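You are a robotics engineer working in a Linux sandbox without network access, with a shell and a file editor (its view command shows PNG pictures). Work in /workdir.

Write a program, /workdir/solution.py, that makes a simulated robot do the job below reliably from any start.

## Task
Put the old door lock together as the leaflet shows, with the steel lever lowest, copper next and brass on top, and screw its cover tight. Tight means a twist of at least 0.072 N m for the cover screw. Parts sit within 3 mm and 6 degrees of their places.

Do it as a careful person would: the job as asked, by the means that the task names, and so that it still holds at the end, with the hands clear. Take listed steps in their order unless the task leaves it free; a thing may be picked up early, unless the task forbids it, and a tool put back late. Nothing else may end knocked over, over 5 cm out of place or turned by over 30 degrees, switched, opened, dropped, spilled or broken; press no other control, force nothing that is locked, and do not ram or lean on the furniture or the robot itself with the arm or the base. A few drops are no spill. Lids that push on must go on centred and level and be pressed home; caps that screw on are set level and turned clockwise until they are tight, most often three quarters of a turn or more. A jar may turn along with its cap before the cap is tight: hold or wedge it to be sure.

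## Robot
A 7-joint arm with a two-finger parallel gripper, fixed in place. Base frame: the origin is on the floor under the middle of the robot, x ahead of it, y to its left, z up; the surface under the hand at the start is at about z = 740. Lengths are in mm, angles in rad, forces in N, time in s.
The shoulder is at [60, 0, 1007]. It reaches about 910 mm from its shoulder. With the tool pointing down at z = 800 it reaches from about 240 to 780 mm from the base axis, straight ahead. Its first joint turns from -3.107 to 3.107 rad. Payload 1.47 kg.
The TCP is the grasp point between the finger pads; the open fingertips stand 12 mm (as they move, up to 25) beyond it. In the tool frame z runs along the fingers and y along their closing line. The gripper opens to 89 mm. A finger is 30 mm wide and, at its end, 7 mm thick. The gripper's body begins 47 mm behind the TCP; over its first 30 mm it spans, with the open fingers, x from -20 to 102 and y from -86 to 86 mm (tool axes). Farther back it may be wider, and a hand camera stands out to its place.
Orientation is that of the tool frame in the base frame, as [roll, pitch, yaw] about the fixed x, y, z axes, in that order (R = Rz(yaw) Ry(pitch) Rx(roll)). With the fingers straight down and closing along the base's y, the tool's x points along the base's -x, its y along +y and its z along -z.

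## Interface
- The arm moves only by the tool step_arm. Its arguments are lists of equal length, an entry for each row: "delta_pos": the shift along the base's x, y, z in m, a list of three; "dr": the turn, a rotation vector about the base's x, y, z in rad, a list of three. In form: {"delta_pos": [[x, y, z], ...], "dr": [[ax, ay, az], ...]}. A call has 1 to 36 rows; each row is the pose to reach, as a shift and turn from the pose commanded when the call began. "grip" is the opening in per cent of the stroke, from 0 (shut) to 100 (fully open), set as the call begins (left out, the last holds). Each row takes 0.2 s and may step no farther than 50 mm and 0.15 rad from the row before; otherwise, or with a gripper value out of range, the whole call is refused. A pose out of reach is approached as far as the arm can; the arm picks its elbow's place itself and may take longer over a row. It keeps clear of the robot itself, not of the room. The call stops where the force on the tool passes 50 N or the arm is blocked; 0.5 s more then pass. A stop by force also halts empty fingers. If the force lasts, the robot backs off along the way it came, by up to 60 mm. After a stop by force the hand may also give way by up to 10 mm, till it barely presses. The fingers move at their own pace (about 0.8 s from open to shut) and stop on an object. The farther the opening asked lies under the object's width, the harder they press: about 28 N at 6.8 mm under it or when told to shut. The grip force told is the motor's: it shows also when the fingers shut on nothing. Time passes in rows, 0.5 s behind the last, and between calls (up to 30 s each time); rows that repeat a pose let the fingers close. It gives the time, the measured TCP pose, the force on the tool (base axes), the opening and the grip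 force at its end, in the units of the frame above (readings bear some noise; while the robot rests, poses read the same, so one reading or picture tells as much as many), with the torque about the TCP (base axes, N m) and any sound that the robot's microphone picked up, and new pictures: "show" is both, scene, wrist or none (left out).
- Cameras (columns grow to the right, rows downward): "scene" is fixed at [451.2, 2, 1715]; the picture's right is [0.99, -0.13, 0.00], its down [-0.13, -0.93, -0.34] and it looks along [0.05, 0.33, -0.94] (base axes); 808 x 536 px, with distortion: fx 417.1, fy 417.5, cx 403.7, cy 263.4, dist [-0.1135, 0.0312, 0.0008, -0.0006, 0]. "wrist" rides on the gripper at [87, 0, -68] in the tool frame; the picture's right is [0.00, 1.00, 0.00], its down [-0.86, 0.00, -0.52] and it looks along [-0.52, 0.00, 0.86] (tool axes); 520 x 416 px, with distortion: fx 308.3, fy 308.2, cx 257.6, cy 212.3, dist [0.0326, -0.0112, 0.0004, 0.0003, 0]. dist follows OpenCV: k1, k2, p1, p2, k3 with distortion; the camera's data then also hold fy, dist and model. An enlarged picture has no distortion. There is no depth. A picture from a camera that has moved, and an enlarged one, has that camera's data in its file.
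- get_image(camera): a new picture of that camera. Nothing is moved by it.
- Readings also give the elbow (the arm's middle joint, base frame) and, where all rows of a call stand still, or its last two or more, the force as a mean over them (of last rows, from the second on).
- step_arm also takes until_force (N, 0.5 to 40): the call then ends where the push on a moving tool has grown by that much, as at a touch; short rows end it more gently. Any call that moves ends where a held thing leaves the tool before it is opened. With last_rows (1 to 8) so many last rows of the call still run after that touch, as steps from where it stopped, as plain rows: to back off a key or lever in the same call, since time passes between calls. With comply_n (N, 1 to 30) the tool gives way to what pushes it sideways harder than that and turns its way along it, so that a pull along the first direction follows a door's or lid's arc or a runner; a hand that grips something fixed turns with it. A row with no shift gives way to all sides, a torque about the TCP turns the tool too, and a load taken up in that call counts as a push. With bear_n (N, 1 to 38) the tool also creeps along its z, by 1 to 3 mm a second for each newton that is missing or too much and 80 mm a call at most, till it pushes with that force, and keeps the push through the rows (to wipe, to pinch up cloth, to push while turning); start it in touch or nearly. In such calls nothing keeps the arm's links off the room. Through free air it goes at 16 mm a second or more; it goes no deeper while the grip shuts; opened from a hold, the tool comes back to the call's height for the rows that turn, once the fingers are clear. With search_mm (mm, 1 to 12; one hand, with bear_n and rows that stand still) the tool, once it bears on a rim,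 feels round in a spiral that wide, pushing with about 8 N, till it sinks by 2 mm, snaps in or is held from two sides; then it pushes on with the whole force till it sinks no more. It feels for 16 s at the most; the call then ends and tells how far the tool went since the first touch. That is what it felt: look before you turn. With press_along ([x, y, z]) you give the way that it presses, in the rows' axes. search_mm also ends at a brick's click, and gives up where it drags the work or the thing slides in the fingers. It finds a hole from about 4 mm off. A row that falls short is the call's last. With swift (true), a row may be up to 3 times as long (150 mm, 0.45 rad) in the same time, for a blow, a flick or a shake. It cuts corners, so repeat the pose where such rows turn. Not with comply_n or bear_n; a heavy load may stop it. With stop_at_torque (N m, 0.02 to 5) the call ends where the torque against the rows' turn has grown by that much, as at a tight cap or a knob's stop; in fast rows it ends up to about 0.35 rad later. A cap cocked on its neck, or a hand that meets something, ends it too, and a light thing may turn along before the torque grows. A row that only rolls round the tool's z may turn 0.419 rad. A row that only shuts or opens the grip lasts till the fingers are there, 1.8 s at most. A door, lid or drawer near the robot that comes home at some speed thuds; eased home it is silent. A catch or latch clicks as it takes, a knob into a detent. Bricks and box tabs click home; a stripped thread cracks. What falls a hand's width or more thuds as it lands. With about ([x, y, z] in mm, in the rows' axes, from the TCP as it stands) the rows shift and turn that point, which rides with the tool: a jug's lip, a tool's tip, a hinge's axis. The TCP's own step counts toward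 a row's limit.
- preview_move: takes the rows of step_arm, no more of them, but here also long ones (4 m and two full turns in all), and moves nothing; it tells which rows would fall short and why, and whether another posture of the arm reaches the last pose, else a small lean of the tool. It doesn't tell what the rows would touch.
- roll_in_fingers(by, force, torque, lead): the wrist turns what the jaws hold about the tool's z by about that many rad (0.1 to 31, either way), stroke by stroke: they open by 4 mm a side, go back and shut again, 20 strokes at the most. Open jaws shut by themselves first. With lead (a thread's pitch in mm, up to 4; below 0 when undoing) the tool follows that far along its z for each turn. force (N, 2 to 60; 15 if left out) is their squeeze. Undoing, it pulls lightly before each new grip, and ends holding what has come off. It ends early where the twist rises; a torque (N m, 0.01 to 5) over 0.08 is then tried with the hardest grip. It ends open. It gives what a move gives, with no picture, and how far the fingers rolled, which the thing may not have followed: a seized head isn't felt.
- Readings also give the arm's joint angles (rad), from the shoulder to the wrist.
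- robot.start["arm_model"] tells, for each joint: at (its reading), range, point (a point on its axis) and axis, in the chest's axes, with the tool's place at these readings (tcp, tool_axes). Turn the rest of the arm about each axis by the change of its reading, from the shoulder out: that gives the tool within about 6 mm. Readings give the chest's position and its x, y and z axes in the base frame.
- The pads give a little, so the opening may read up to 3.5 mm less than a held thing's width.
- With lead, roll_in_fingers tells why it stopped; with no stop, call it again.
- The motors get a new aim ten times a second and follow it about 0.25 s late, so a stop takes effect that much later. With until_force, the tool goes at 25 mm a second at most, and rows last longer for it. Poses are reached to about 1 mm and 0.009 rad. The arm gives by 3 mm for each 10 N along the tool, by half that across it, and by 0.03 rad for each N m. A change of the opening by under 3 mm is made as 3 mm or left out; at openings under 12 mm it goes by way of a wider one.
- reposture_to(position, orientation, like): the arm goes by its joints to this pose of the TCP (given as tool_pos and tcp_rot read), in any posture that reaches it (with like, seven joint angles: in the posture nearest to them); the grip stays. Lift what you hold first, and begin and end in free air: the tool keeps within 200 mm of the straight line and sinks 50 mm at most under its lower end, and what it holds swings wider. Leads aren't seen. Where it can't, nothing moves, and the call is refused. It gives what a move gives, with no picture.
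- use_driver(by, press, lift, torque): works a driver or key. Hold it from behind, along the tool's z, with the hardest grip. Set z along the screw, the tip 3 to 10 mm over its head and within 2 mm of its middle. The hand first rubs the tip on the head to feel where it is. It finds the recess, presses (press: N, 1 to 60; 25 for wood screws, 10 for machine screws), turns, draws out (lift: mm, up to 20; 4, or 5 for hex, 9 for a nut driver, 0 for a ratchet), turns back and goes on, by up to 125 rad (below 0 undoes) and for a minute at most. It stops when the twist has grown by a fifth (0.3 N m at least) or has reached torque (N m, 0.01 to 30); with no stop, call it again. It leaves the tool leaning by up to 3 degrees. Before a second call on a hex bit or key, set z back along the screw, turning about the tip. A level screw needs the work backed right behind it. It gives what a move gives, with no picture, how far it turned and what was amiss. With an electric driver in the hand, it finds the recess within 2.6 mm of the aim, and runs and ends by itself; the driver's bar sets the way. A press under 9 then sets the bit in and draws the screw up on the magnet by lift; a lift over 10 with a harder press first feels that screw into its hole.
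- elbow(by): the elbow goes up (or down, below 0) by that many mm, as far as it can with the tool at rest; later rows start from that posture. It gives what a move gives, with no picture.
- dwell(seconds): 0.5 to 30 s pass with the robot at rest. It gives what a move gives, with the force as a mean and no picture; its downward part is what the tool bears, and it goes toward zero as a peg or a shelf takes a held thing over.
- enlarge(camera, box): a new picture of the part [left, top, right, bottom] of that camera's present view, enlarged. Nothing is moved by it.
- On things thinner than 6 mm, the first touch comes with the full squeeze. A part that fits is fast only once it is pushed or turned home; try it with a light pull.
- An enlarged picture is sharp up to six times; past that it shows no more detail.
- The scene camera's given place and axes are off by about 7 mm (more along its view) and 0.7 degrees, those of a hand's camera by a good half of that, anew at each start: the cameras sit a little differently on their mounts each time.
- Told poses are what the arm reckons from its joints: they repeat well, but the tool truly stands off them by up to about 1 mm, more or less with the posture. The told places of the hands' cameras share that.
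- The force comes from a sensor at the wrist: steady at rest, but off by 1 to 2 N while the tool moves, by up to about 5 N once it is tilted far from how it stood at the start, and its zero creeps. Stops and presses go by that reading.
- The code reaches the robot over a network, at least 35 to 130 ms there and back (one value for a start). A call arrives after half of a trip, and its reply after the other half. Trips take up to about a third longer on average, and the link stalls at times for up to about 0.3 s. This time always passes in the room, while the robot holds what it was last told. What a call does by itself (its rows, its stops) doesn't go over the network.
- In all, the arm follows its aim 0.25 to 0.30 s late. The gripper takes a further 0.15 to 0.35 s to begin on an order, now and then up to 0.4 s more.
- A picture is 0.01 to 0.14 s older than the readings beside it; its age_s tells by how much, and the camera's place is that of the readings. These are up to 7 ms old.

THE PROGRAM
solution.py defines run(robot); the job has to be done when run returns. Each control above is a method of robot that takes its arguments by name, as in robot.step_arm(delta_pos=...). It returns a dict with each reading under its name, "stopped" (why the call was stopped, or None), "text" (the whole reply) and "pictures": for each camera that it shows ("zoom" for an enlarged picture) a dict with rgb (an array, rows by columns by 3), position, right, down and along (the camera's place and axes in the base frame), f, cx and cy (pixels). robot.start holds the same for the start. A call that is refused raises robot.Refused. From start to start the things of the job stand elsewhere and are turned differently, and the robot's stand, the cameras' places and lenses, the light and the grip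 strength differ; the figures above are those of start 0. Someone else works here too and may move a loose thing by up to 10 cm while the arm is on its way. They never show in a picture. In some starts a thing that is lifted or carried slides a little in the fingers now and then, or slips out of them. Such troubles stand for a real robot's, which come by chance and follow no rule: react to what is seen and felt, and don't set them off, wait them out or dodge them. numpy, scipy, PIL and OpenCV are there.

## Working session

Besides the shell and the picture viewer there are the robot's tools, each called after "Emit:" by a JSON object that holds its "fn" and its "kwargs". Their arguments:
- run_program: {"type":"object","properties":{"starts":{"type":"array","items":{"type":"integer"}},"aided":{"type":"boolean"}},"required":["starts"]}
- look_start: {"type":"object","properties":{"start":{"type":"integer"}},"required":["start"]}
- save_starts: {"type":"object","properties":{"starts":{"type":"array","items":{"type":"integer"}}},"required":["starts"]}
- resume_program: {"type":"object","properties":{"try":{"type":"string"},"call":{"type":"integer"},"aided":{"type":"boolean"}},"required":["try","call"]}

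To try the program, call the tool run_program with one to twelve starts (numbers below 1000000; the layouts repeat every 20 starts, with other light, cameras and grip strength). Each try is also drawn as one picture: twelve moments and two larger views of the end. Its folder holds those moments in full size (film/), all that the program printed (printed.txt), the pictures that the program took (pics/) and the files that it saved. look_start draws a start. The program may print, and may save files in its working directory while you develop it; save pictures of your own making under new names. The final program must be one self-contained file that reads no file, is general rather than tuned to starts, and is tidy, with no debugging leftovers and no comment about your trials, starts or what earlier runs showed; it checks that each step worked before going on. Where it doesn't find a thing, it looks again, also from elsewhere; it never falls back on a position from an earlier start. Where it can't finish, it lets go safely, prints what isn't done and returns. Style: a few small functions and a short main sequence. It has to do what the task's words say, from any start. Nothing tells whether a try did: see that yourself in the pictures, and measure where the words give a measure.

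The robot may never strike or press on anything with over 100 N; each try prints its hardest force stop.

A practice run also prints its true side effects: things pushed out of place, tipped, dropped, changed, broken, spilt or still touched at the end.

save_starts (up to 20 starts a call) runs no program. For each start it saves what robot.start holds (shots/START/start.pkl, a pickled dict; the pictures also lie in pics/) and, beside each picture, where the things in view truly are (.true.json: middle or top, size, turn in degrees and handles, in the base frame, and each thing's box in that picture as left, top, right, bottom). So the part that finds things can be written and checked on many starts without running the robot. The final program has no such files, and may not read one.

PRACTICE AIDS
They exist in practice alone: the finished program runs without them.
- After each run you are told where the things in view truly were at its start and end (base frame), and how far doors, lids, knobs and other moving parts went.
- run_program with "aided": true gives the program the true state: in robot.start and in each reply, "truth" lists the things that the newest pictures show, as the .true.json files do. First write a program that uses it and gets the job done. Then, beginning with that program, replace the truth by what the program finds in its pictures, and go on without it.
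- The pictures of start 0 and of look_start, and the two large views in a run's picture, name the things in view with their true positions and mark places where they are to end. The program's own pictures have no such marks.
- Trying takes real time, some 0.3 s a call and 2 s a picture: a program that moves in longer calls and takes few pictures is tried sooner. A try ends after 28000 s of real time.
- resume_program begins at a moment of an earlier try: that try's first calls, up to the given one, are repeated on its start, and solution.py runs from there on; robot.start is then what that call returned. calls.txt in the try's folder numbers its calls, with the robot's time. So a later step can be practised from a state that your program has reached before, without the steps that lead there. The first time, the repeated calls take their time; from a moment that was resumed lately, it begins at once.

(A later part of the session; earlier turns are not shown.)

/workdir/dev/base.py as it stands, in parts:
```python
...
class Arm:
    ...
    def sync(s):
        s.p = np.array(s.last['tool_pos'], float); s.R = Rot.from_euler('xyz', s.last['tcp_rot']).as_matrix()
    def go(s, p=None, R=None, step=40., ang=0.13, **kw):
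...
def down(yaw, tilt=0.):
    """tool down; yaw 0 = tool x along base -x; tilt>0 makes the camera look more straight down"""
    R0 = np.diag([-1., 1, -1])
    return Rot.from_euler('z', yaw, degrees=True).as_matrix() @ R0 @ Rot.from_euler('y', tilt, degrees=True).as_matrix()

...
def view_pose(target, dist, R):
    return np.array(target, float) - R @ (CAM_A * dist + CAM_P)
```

View /workdir/pics/leaf.png

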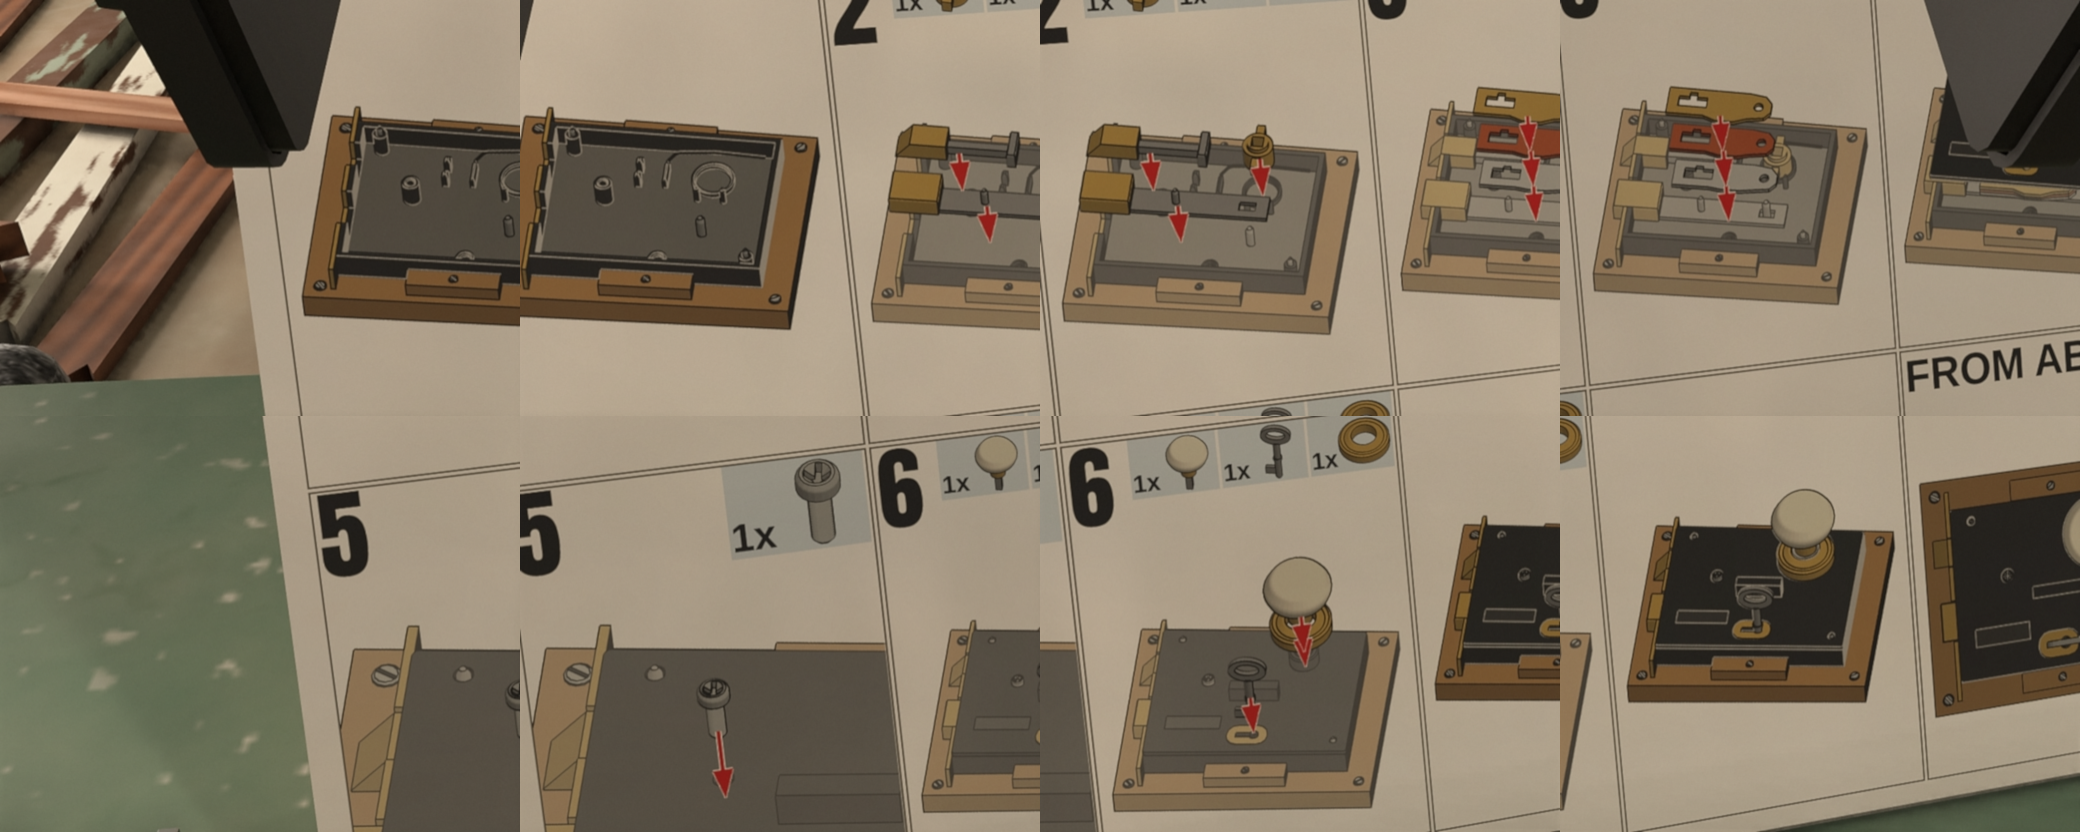

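View /workdir/pics/parts.png

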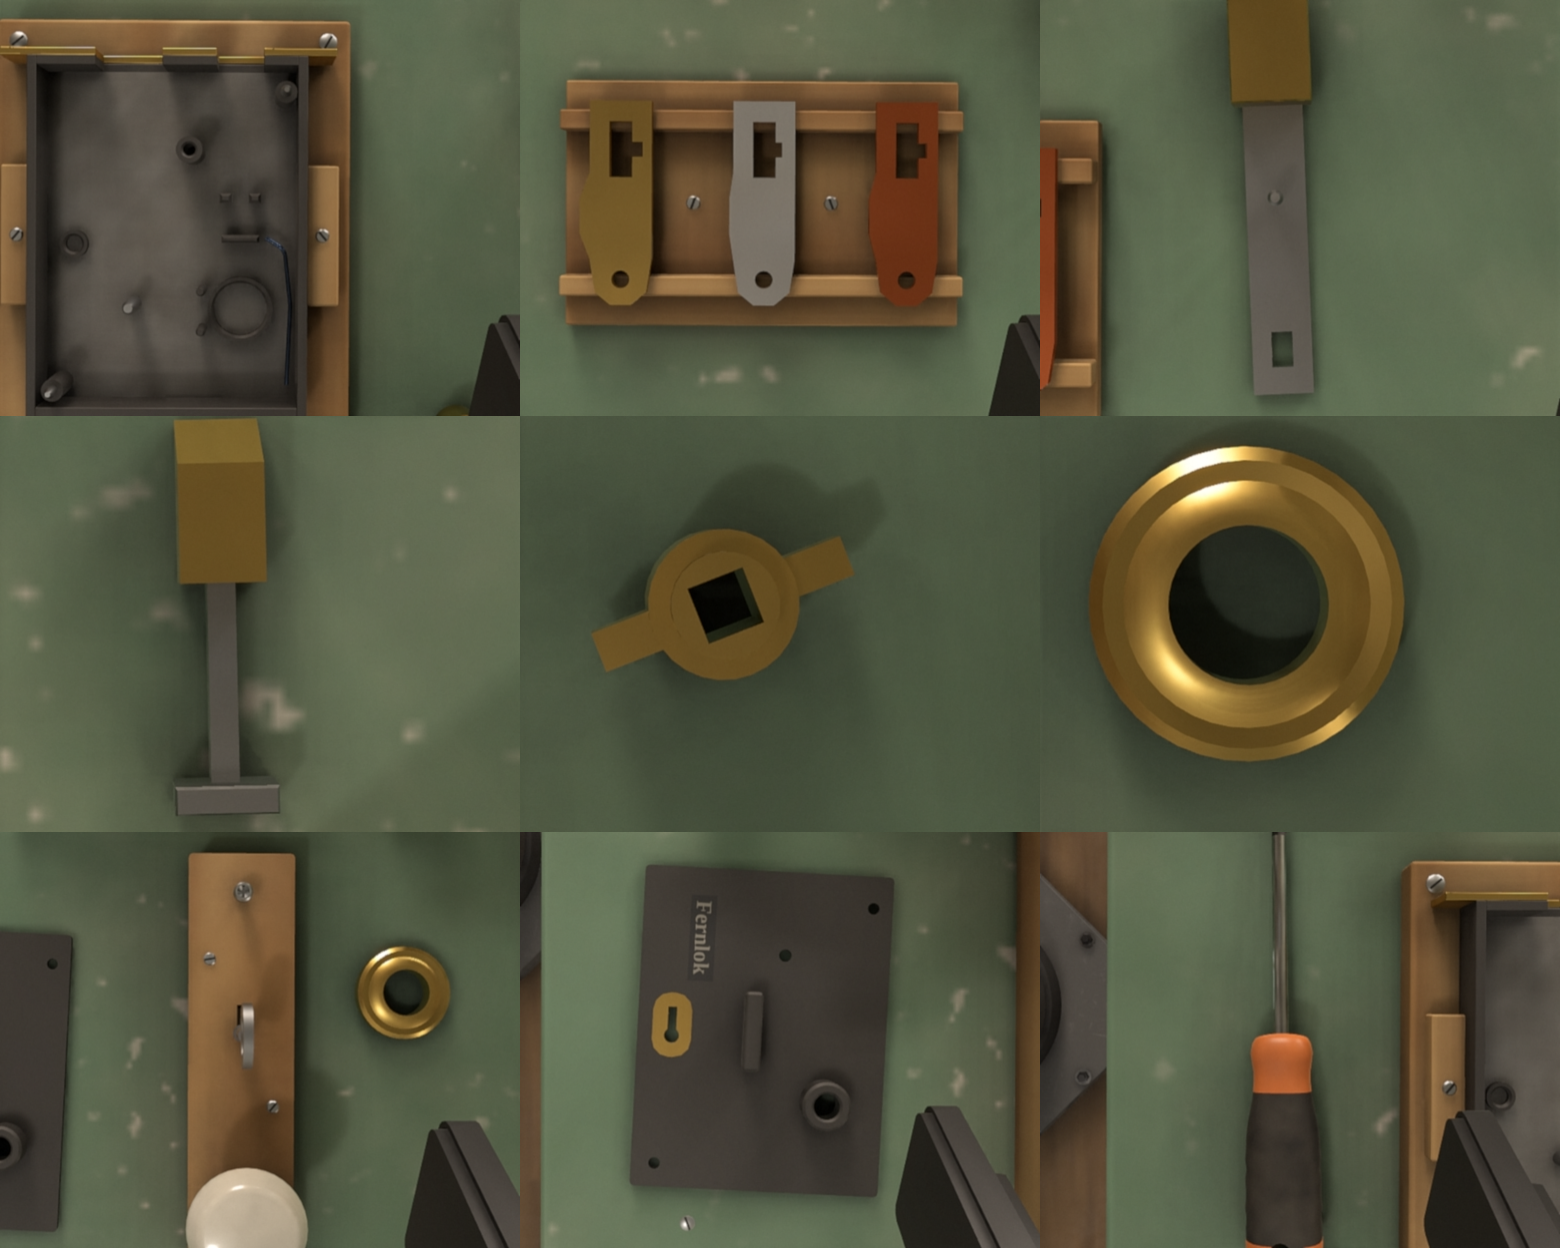

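```bash
cd /workdir && python3 -c "
import pickle,numpy as np
from scipy.spatial.transform import Rotation as Rot
np.set_printoptions(precision=4,suppress=True,linewidth=200)
for s in range(20):
    d=pickle.load(open(f'shots/{s}/start.pkl','rb'))
    R=Rot.from_euler('xyz',d['tcp_rot']).as_matrix(); c=d['pictures']['wrist']
    print(s,R.T@(c['position']-d['tool_pos']),R.T@c['along'],R.T@c['right'],c['f'],c['fy'],c['cx'],c['cy'],c['dist'], d['width'])
"
cat dev/base.py > solution.py; cat >> solution.py <<'EOF'

def run(robot):
    a = Arm(robot)
    out = []
    state = dict(yaw=0., tilt=0.)
    def goto(P, dist, yaw, tilt):
        # turn in yaw by the long way where need be
        R = down(yaw, tilt); p = view_pose(P, dist, R)
        n = int(max(1, np.ceil(abs(yaw - state['yaw']) / 100)))
        p0, y0, t0 = a.p.copy(), state['yaw'], state['tilt']
        for i in range(1, n + 1):
            f = i / n
            a.go(p0 + (p - p0) * f, down(y0 + (yaw - y0) * f, t0 + (tilt - t0) * f), **({'show': 'wrist'} if i == n else {}))
        state.update(yaw=yaw, tilt=tilt)
        err = np.linalg.norm(np.array(a.last['tool_pos']) - p)
        print(P, yaw, tilt, a.last['joint angles'], a.last['tool_pos'], round(err, 1))
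        if err > 2: a.sync()
    def zoom_at(name, P, size):
        c = a.last['pictures']['wrist']
        d = np.array(P) - c['position']; z = d @ c['along']
        cx, cy = c['cx'] + c['f'] * (d @ c['right']) / z, c['cy'] + c['f'] * (d @ c['down']) / z
        w = max(87, size * c['f'] / z); h = w * .8
        r = robot.enlarge(camera='wrist', box=[int(max(0, cx - w / 2)), int(max(0, cy - h / 2)), int(min(520, cx + w / 2)), int(min(416, cy + h / 2))]); out.append((name, r))
    B = lambda X, Y, z: [(X + Y) / 2 ** .5, (Y - X) / 2 ** .5, z]
    parts = dict(case=(B(10, 595, 760), 240), levers=([219, 481, 755], 190), dead=([300, 596, 748], 175), latch=([450, 659, 747], 115), hub=([585, 406, 750], 60), rose=([656, 323, 744], 70),
                 screw=([566, 297, 766], 50), key=([612, 251, 780], 90), knob=([668, 194, 790], 110), cover=([526, 131, 748], 220))
    a.go([400, 400, 1080])
    for yaw, tilt, dist, names in [(-45, 0, 290, ['dead', 'levers', 'case', 'cover', 'screw', 'key', 'knob']), (-135, 31, 250, ['knob', 'key', 'screw', 'rose', 'hub', 'cover', 'case', 'levers', 'dead', 'latch']),
                                   (-225, 0, 290, ['dead', 'levers', 'case', 'cover', 'screw', 'key', 'knob']), (-310, -15, 330, ['knob', 'key', 'screw', 'rose', 'hub', 'cover', 'case', 'levers', 'dead', 'latch'])]:
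        for n in names:
            P, size = parts[n]
            goto(P, dist, yaw, tilt); out.append((n + '_w', a.last))
            zoom_at(n, P, size)
            if n == 'case':
                for X, Y in [(-30, 625), (-30, 570), (55, 625), (55, 570)]: zoom_at('case_d', B(X, Y, 760), 110)
                c = robot.start['pictures']['scene']; d = a.p + [0, 0, 60] - c['position']; z = d @ c['along']
                cx, cy = c['cx'] + c['f'] * (d @ c['right']) / z, c['cy'] + c['f'] * (d @ c['down']) / z
                out.append(('hand', robot.enlarge(camera='scene', box=[int(cx - 110), int(cy - 80), int(cx + 110), int(cy + 80)])))
    pickle.dump(out, open('out.pkl', 'wb'))
EOF
```

```text
0 [ 87.0996   0.9632 -68.0996] [-0.5181 -0.002   0.8554] [-0.0004  1.      0.002 ] 308.3 308.2 257.6 212.3 [ 0.0326 -0.0112  0.0004  0.0003  0.    ] 88.8
1 [ 87.2676  -0.3918 -67.7125] [-0.5188  0.0014  0.855 ] [-0.0004  1.     -0.002 ] 308.3 308.2 257.6 212.3 [ 0.0326 -0.0112  0.0004  0.0003  0.    ] 88.8
2 [ 86.102    1.0539 -68.4018] [-0.5169 -0.0008  0.8561] [0.0007 1.     0.0013] 308.3 308.2 257.6 212.3 [ 0.0326 -0.0112  0.0004  0.0003  0.    ] 88.7
3 [ 85.4999  -0.2785 -68.3999] [-0.5167  0.0025  0.8562] [-0.0002  1.     -0.0031] 308.3 308.2 257.6 212.3 [ 0.0326 -0.0112  0.0004  0.0003  0.    ] 88.8
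4 [ 87.1004   0.2697 -68.0997] [-0.5158 -0.0002  0.8567] [-0.0003  1.      0.0001] 308.3 308.2 257.6 212.3 [ 0.0326 -0.0112  0.0004  0.0003  0.    ] 88.7
5 [ 87.1998  -0.5759 -68.0997] [-0.5178  0.      0.8555] [-0.001   1.     -0.0006] 308.3 308.2 257.6 212.3 [ 0.0326 -0.0112  0.0004  0.0003  0.    ] 88.9
6 [ 87.3027   0.6947 -67.999 ] [-0.5166 -0.0005  0.8563] [0.0014 1.     0.0013] 308.3 308.2 257.6 212.3 [ 0.0326 -0.0112  0.0004  0.0003  0.    ] 88.9
7 [ 86.3966  -1.0826 -68.3004] [-0.5164  0.0004  0.8563] [0.0009 1.     0.0001] 308.3 308.2 257.6 212.3 [ 0.0326 -0.0112  0.0004  0.0003  0.    ] 88.8
8 [ 86.2      0.4171 -68.2987] [-0.5171 -0.0023  0.8558] [-0.0009  1.      0.0022] 308.3 308.2 257.6 212.3 [ 0.0326 -0.0112  0.0004  0.0003  0.    ] 88.7
9 [ 86.6015   0.5033 -68.3998] [-0.5171  0.0009  0.856 ] [ 0.0015  1.     -0.0001] 308.3 308.2 257.6 212.3 [ 0.0326 -0.0112  0.0004  0.0003  0.    ] 88.7
10 [ 87.3996  -0.3797 -68.3998] [-0.5173  0.0011  0.8557] [ 0.0009  1.     -0.0008] 308.3 308.2 257.6 212.3 [ 0.0326 -0.0112  0.0004  0.0003  0.    ] 88.9
11 [ 86.8985  -1.0661 -67.8996] [-0.5179  0.0004  0.8554] [0.0024 1.     0.0011] 308.3 308.2 257.6 212.3 [ 0.0326 -0.0112  0.0004  0.0003  0.    ] 88.8
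12 [ 86.4646  -0.771  -68.3719] [-0.5158 -0.0013  0.8567] [-0.0007  1.      0.001 ] 308.3 308.2 257.6 212.3 [ 0.0326 -0.0112  0.0004  0.0003  0.    ] 88.8
13 [ 87.3     -0.1732 -68.2998] [-0.5177 -0.0019  0.8556] [-0.0017  1.      0.0012] 308.3 308.2 257.6 212.3 [ 0.0326 -0.0112  0.0004  0.0003  0.    ] 88.8
14 [ 87.4998  -0.4952 -68.2003] [-0.5164 -0.0008  0.8563] [0.0009 1.     0.0014] 308.3 308.2 257.6 212.3 [ 0.0326 -0.0112  0.0004  0.0003  0.    ] 88.7
15 [ 87.0366  -0.2207 -68.1258] [-0.5179  0.0001  0.8555] [-0.0001  1.     -0.0003] 308.3 308.2 257.6 212.3 [ 0.0326 -0.0112  0.0004  0.0003  0.    ] 88.9
16 [ 86.2006  -1.0084 -68.3006] [-0.5193 -0.0012  0.8545] [0.0004 1.     0.0016] 308.3 308.2 257.6 212.3 [ 0.0326 -0.0112  0.0004  0.0003  0.    ] 88.8
17 [ 85.8997  -0.2645 -68.0999] [-0.5176  0.0004  0.8557] [-0.0006  1.     -0.0007] 308.3 308.2 257.6 212.3 [ 0.0326 -0.0112  0.0004  0.0003  0.    ] 88.9
18 [ 86.1013  -0.8033 -68.1995] [-0.5176  0.0011  0.8556] [-0.0002  1.     -0.0014] 308.3 308.2 257.6 212.3 [ 0.0326 -0.0112  0.0004  0.0003  0.    ] 88.8
19 [ 86.6012  -0.7705 -68.0989] [-0.5167 -0.002   0.8562] [-0.001   1.      0.0017] 308.3 308.2 257.6 212.3 [ 0.0326 -0.0112  0.0004  0.0003  0.    ] 88.8
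```

Emit:
{"fn": "run_program", "kwargs": {"starts": [0]}}

```text
start 0: the program ran to its end; ended at 67 s after 89 calls; force stops 0; side effects: none; picture: runs/004_start0/film.png
truly, at the start (base frame, mm): latch bolt middle [450.0, 659.0, 747.0], turned -43.0 degrees; dead bolt middle [300.0, 596.0, 748.0], turned -42.0 degrees; spindle hub middle [585.0, 406.0, 750.0], turned -23.0 degrees; steel lever middle [219.0, 481.0, 755.0], turned -45.0 degrees; copper lever middle [258.0, 520.0, 755.0], turned -45.0 degrees; brass lever middle [179.0, 441.0, 755.0], turned -45.0 degrees; lock cover middle [526.0, 131.0, 748.0], turned -48.0 degrees; knob rose middle [656.0, 323.0, 744.0], turned -17.0 degrees; door knob middle [668.0, 194.0, 781.0], turned -45.0 degrees; door key middle [612.0, 251.0, 777.0], turned -45.0 degrees; cover screw middle [566.0, 297.0, 766.0], turned -45.0 degrees; cross screwdriver middle [319.0, 300.0, 755.0], turned 136.0 degrees
truly, at the end (base frame, mm): latch bolt middle [450.0, 659.0, 747.0], turned -43.0 degrees; dead bolt middle [300.0, 596.0, 748.0], turned -42.0 degrees; spindle hub middle [585.0, 406.0, 750.0], turned -23.0 degrees; steel lever middle [219.0, 481.0, 755.0], turned -45.0 degrees; copper lever middle [258.0, 520.0, 755.0], turned -45.0 degrees; brass lever middle [179.0, 441.0, 755.0], turned -45.0 degrees; lock cover middle [526.0, 131.0, 748.0], turned -48.0 degrees; knob rose middle [656.0, 323.0, 744.0], turned -17.0 degrees; door knob middle [668.0, 194.0, 781.0], turned -45.0 degrees; door key middle [612.0, 251.0, 777.0], turned -45.0 degrees; cross screwdriver middle [319.0, 300.0, 755.0], turned 136.0 degrees; acorn finial middle [21.0, 622.0, 778.0], turned -45.0 degrees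; acorn finial middle [64.0, 665.0, 778.0], turned -45.0 degrees; end post middle [113.0, 714.0, 820.0], turned -45.0 degrees; end post middle [159.0, 760.0, 820.0], turned -45.0 degrees
3, 744] -135 31 [0.848, 0.428, -0.407, 1.918, 0.822, 0.417, -0.963] [628.4, 296.3, 891.3] 0.8
[585, 406, 750] -135 31 [1.091, 0.368, -0.44, 2.019, 0.672, 0.304, -0.665] [557.4, 378.8, 897.4] 0.7
[526, 131, 748] -135 31 [0.819, -0.194, -0.628, 2.599, 0.646, 0.312, -1.192] [498.5, 103.9, 894.9] 0.3
[427.79960261786124, 413.6574669941303, 760] -135 31 [0.665, -0.01, 0.169, 2.475, -0.185, 0.141, 0.225] [400.8, 386.2, 907.5] 0.8
[219, 481, 755] -135 31 [0.733, -0.133, 0.583, 2.531, -0.677, 0.319, 1.147] [191.6, 453.4, 902.3] 0.6
[300, 596, 748] -135 31 [0.724, 0.353, 0.546, 2.018, -0.939, 0.485, 1.187] [273.5, 568.9, 894.8] 0.9
[450, 659, 747] -135 31 [0.679, 0.723, 0.51, 1.497, -0.841, 0.59, 0.822] [422.8, 631.7, 894.0] 0.2
[300, 596, 748] -225 0 [0.801, 0.578, 0.401, 1.401, -0.227, 1.203, 2.012] [345.0, 551.8, 928.2] 0.6
[219, 481, 755] -225 0 [0.686, 0.077, 0.459, 2.054, -0.044, 1.016, 1.951] [264.3, 435.7, 934.9] 0.8
[427.79960261786124, 413.6574669941303, 760] -225 0 [0.48, 0.312, 0.284, 1.735, -0.096, 1.11, 1.58] [472.7, 369.1, 940.2] 0.4
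[526, 131, 748] -225 0 [0.106, 0.197, 0.065, 1.915, -0.012, 1.031, 0.962] [571.1, 86.8, 928.0] 0.6
[566, 297, 766] -225 0 [0.323, 0.485, 0.141, 1.452, -0.072, 1.21, 1.258] [610.8, 252.6, 946.1] 0.4
[612, 251, 780] -225 0 [0.255, 0.585, 0.115, 1.257, -0.065, 1.304, 1.154] [657.1, 207.0, 959.8] 0.8
[668, 194, 790] -225 0 [0.183, 0.792, 0.087, 0.883, -0.063, 1.468, 1.037] [713.2, 149.5, 970.6] 0.8
[668, 194, 790] -310 -15 [0.175, 0.056, -0.068, 2.014, 0.239, 0.894, 2.241] [580.0, 90.3, 974.7] 1.0
[612, 251, 780] -310 -15 [0.244, -0.084, 0.007, 2.208, 0.209, 0.812, 2.393] [524.2, 146.9, 965.9] 0.9
[566, 297, 766] -310 -15 [0.297, -0.164, 0.089, 2.339, 0.199, 0.742, 2.524] [478.4, 192.6, 951.8] 0.7
[656, 323, 744] -310 -15 [0.286, 0.161, 0.086, 2.032, 0.169, 0.724, 2.524] [567.5, 218.0, 929.3] 0.9
[585, 406, 750] -310 -15 [0.419, 0.075, 0.166, 2.129, 0.098, 0.688, 2.782] [497.8, 301.5, 935.4] 0.6
[526, 131, 748] -310 -15 [0.15, -0.389, -0.171, 2.58, 0.201, 0.787, 2.124] [437.5, 25.8, 932.8] 1.0
[427.79960261786124, 413.6574669941303, 760] -310 -15 [0.335, -0.363, 0.483, 2.512, 0.276, 0.709, 2.894] [339.8, 309.6, 945.0] 0.6
[219, 481, 755] -310 -15 [0.326, -0.716, 0.906, 2.588, 0.63, 0.864, 3.06] [183.4, 359.0, 941.1] 55.0
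[300, 596, 748] -310 -15 [0.328, -0.714, 0.904, 2.588, 0.63, 0.864, 3.058] [183.6, 359.0, 941.2] 135.7
[450, 659, 747] -310 -15 [0.328, -0.714, 0.904, 2.588, 0.628, 0.864, 3.058] [183.6, 358.9, 941.2] 265.0
```

```bash
cd /workdir && cat > dev/sheet.py <<'EOF'
import pickle,cv2,numpy as np,sys
def sheet(ims,path,cols=4,size=(520,416)):
    t=[]
    for i in ims:
        s=min(size[0]/i.shape[1],size[1]/i.shape[0]); j=cv2.resize(i,None,fx=s,fy=s,interpolation=cv2.INTER_AREA if s<1 else cv2.INTER_CUBIC)[:size[1],:size[0]]
        c=np.zeros((size[1],size[0],3),np.uint8); c[:j.shape[0],:j.shape[1]]=j; t.append(c)
    while len(t)%cols: t.append(np.zeros_like(t[0]))
    cv2.imwrite(path,np.vstack([np.hstack(t[k:k+cols]) for k in range(0,len(t),cols)])[:,:,::-1])
def pic(r): return list(r['pictures'].values())[0]
if __name__=='__main__':
    o=pickle.load(open(sys.argv[1],'rb')); names=sys.argv[3].split(',')
    sheet([pic(r)['rgb'] for N in names for n,r in o if n==N],sys.argv[2],int(sys.argv[4]) if len(sys.argv)>4 else 4)
EOF
python3 dev/sheet.py runs/004_start0/out.pkl pics/a.png case_d; python3 dev/sheet.py runs/004_start0/out.pkl pics/b.png screw,key,knob;  python3 dev/sheet.py runs/004_start0/out.pkl pics/c.png dead,cover,hub,rose,hand; head -12 runs/004_start0/printed.txt
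```

```text
[300, 596, 748] -45 0 [1.312, 0.78, -0.068, 1.025, 0.051, 1.34, -1.103] [254.9, 640.7, 928.4] 0.6
[219, 481, 755] -45 0 [1.386, 0.253, -0.031, 1.817, 0.01, 1.072, -1.007] [173.8, 525.6, 934.9] 0.5
[427.79960261786124, 413.6574669941303, 760] -45 0 [1.129, 0.332, -0.201, 1.698, 0.077, 1.122, -1.452] [383.0, 458.3, 940.3] 0.4
[526, 131, 748] -45 0 [0.785, 0.0, -0.393, 2.157, 0.003, 0.986, -1.965] [481.1, 175.2, 927.7] 0.6
[566, 297, 766] -45 0 [0.925, 0.386, -0.344, 1.62, 0.138, 1.164, -1.806] [520.8, 341.7, 946.4] 0.7
[612, 251, 780] -45 0 [0.813, 0.428, -0.358, 1.522, 0.157, 1.223, -1.927] [566.6, 296.5, 960.1] 1.1
[668, 194, 790] -45 0 [0.7, 0.531, -0.415, 1.356, 0.215, 1.304, -2.079] [622.7, 239.2, 969.6] 0.9
[668, 194, 790] -135 31 [0.73, 0.262, -0.534, 1.998, 0.794, 0.579, -1.147] [640.3, 167.0, 937.0] 0.5
[612, 251, 780] -135 31 [0.867, 0.143, -0.492, 2.183, 0.703, 0.412, -0.981] [583.7, 223.4, 927.4] 1.2
[566, 297, 766] -135 31 [0.963, 0.096, -0.44, 2.299, 0.639, 0.281, -0.824] [538.4, 269.3, 913.1] 0.5
[656, 323, 744] -135 31 [0.848, 0.428, -0.407, 1.918, 0.822, 0.417, -0.963] [628.4, 296.3, 891.3] 0.8
[585, 406, 750] -135 31 [1.091, 0.368, -0.44, 2.019, 0.672, 0.304, -0.665] [557.4, 378.8, 897.4] 0.7
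```

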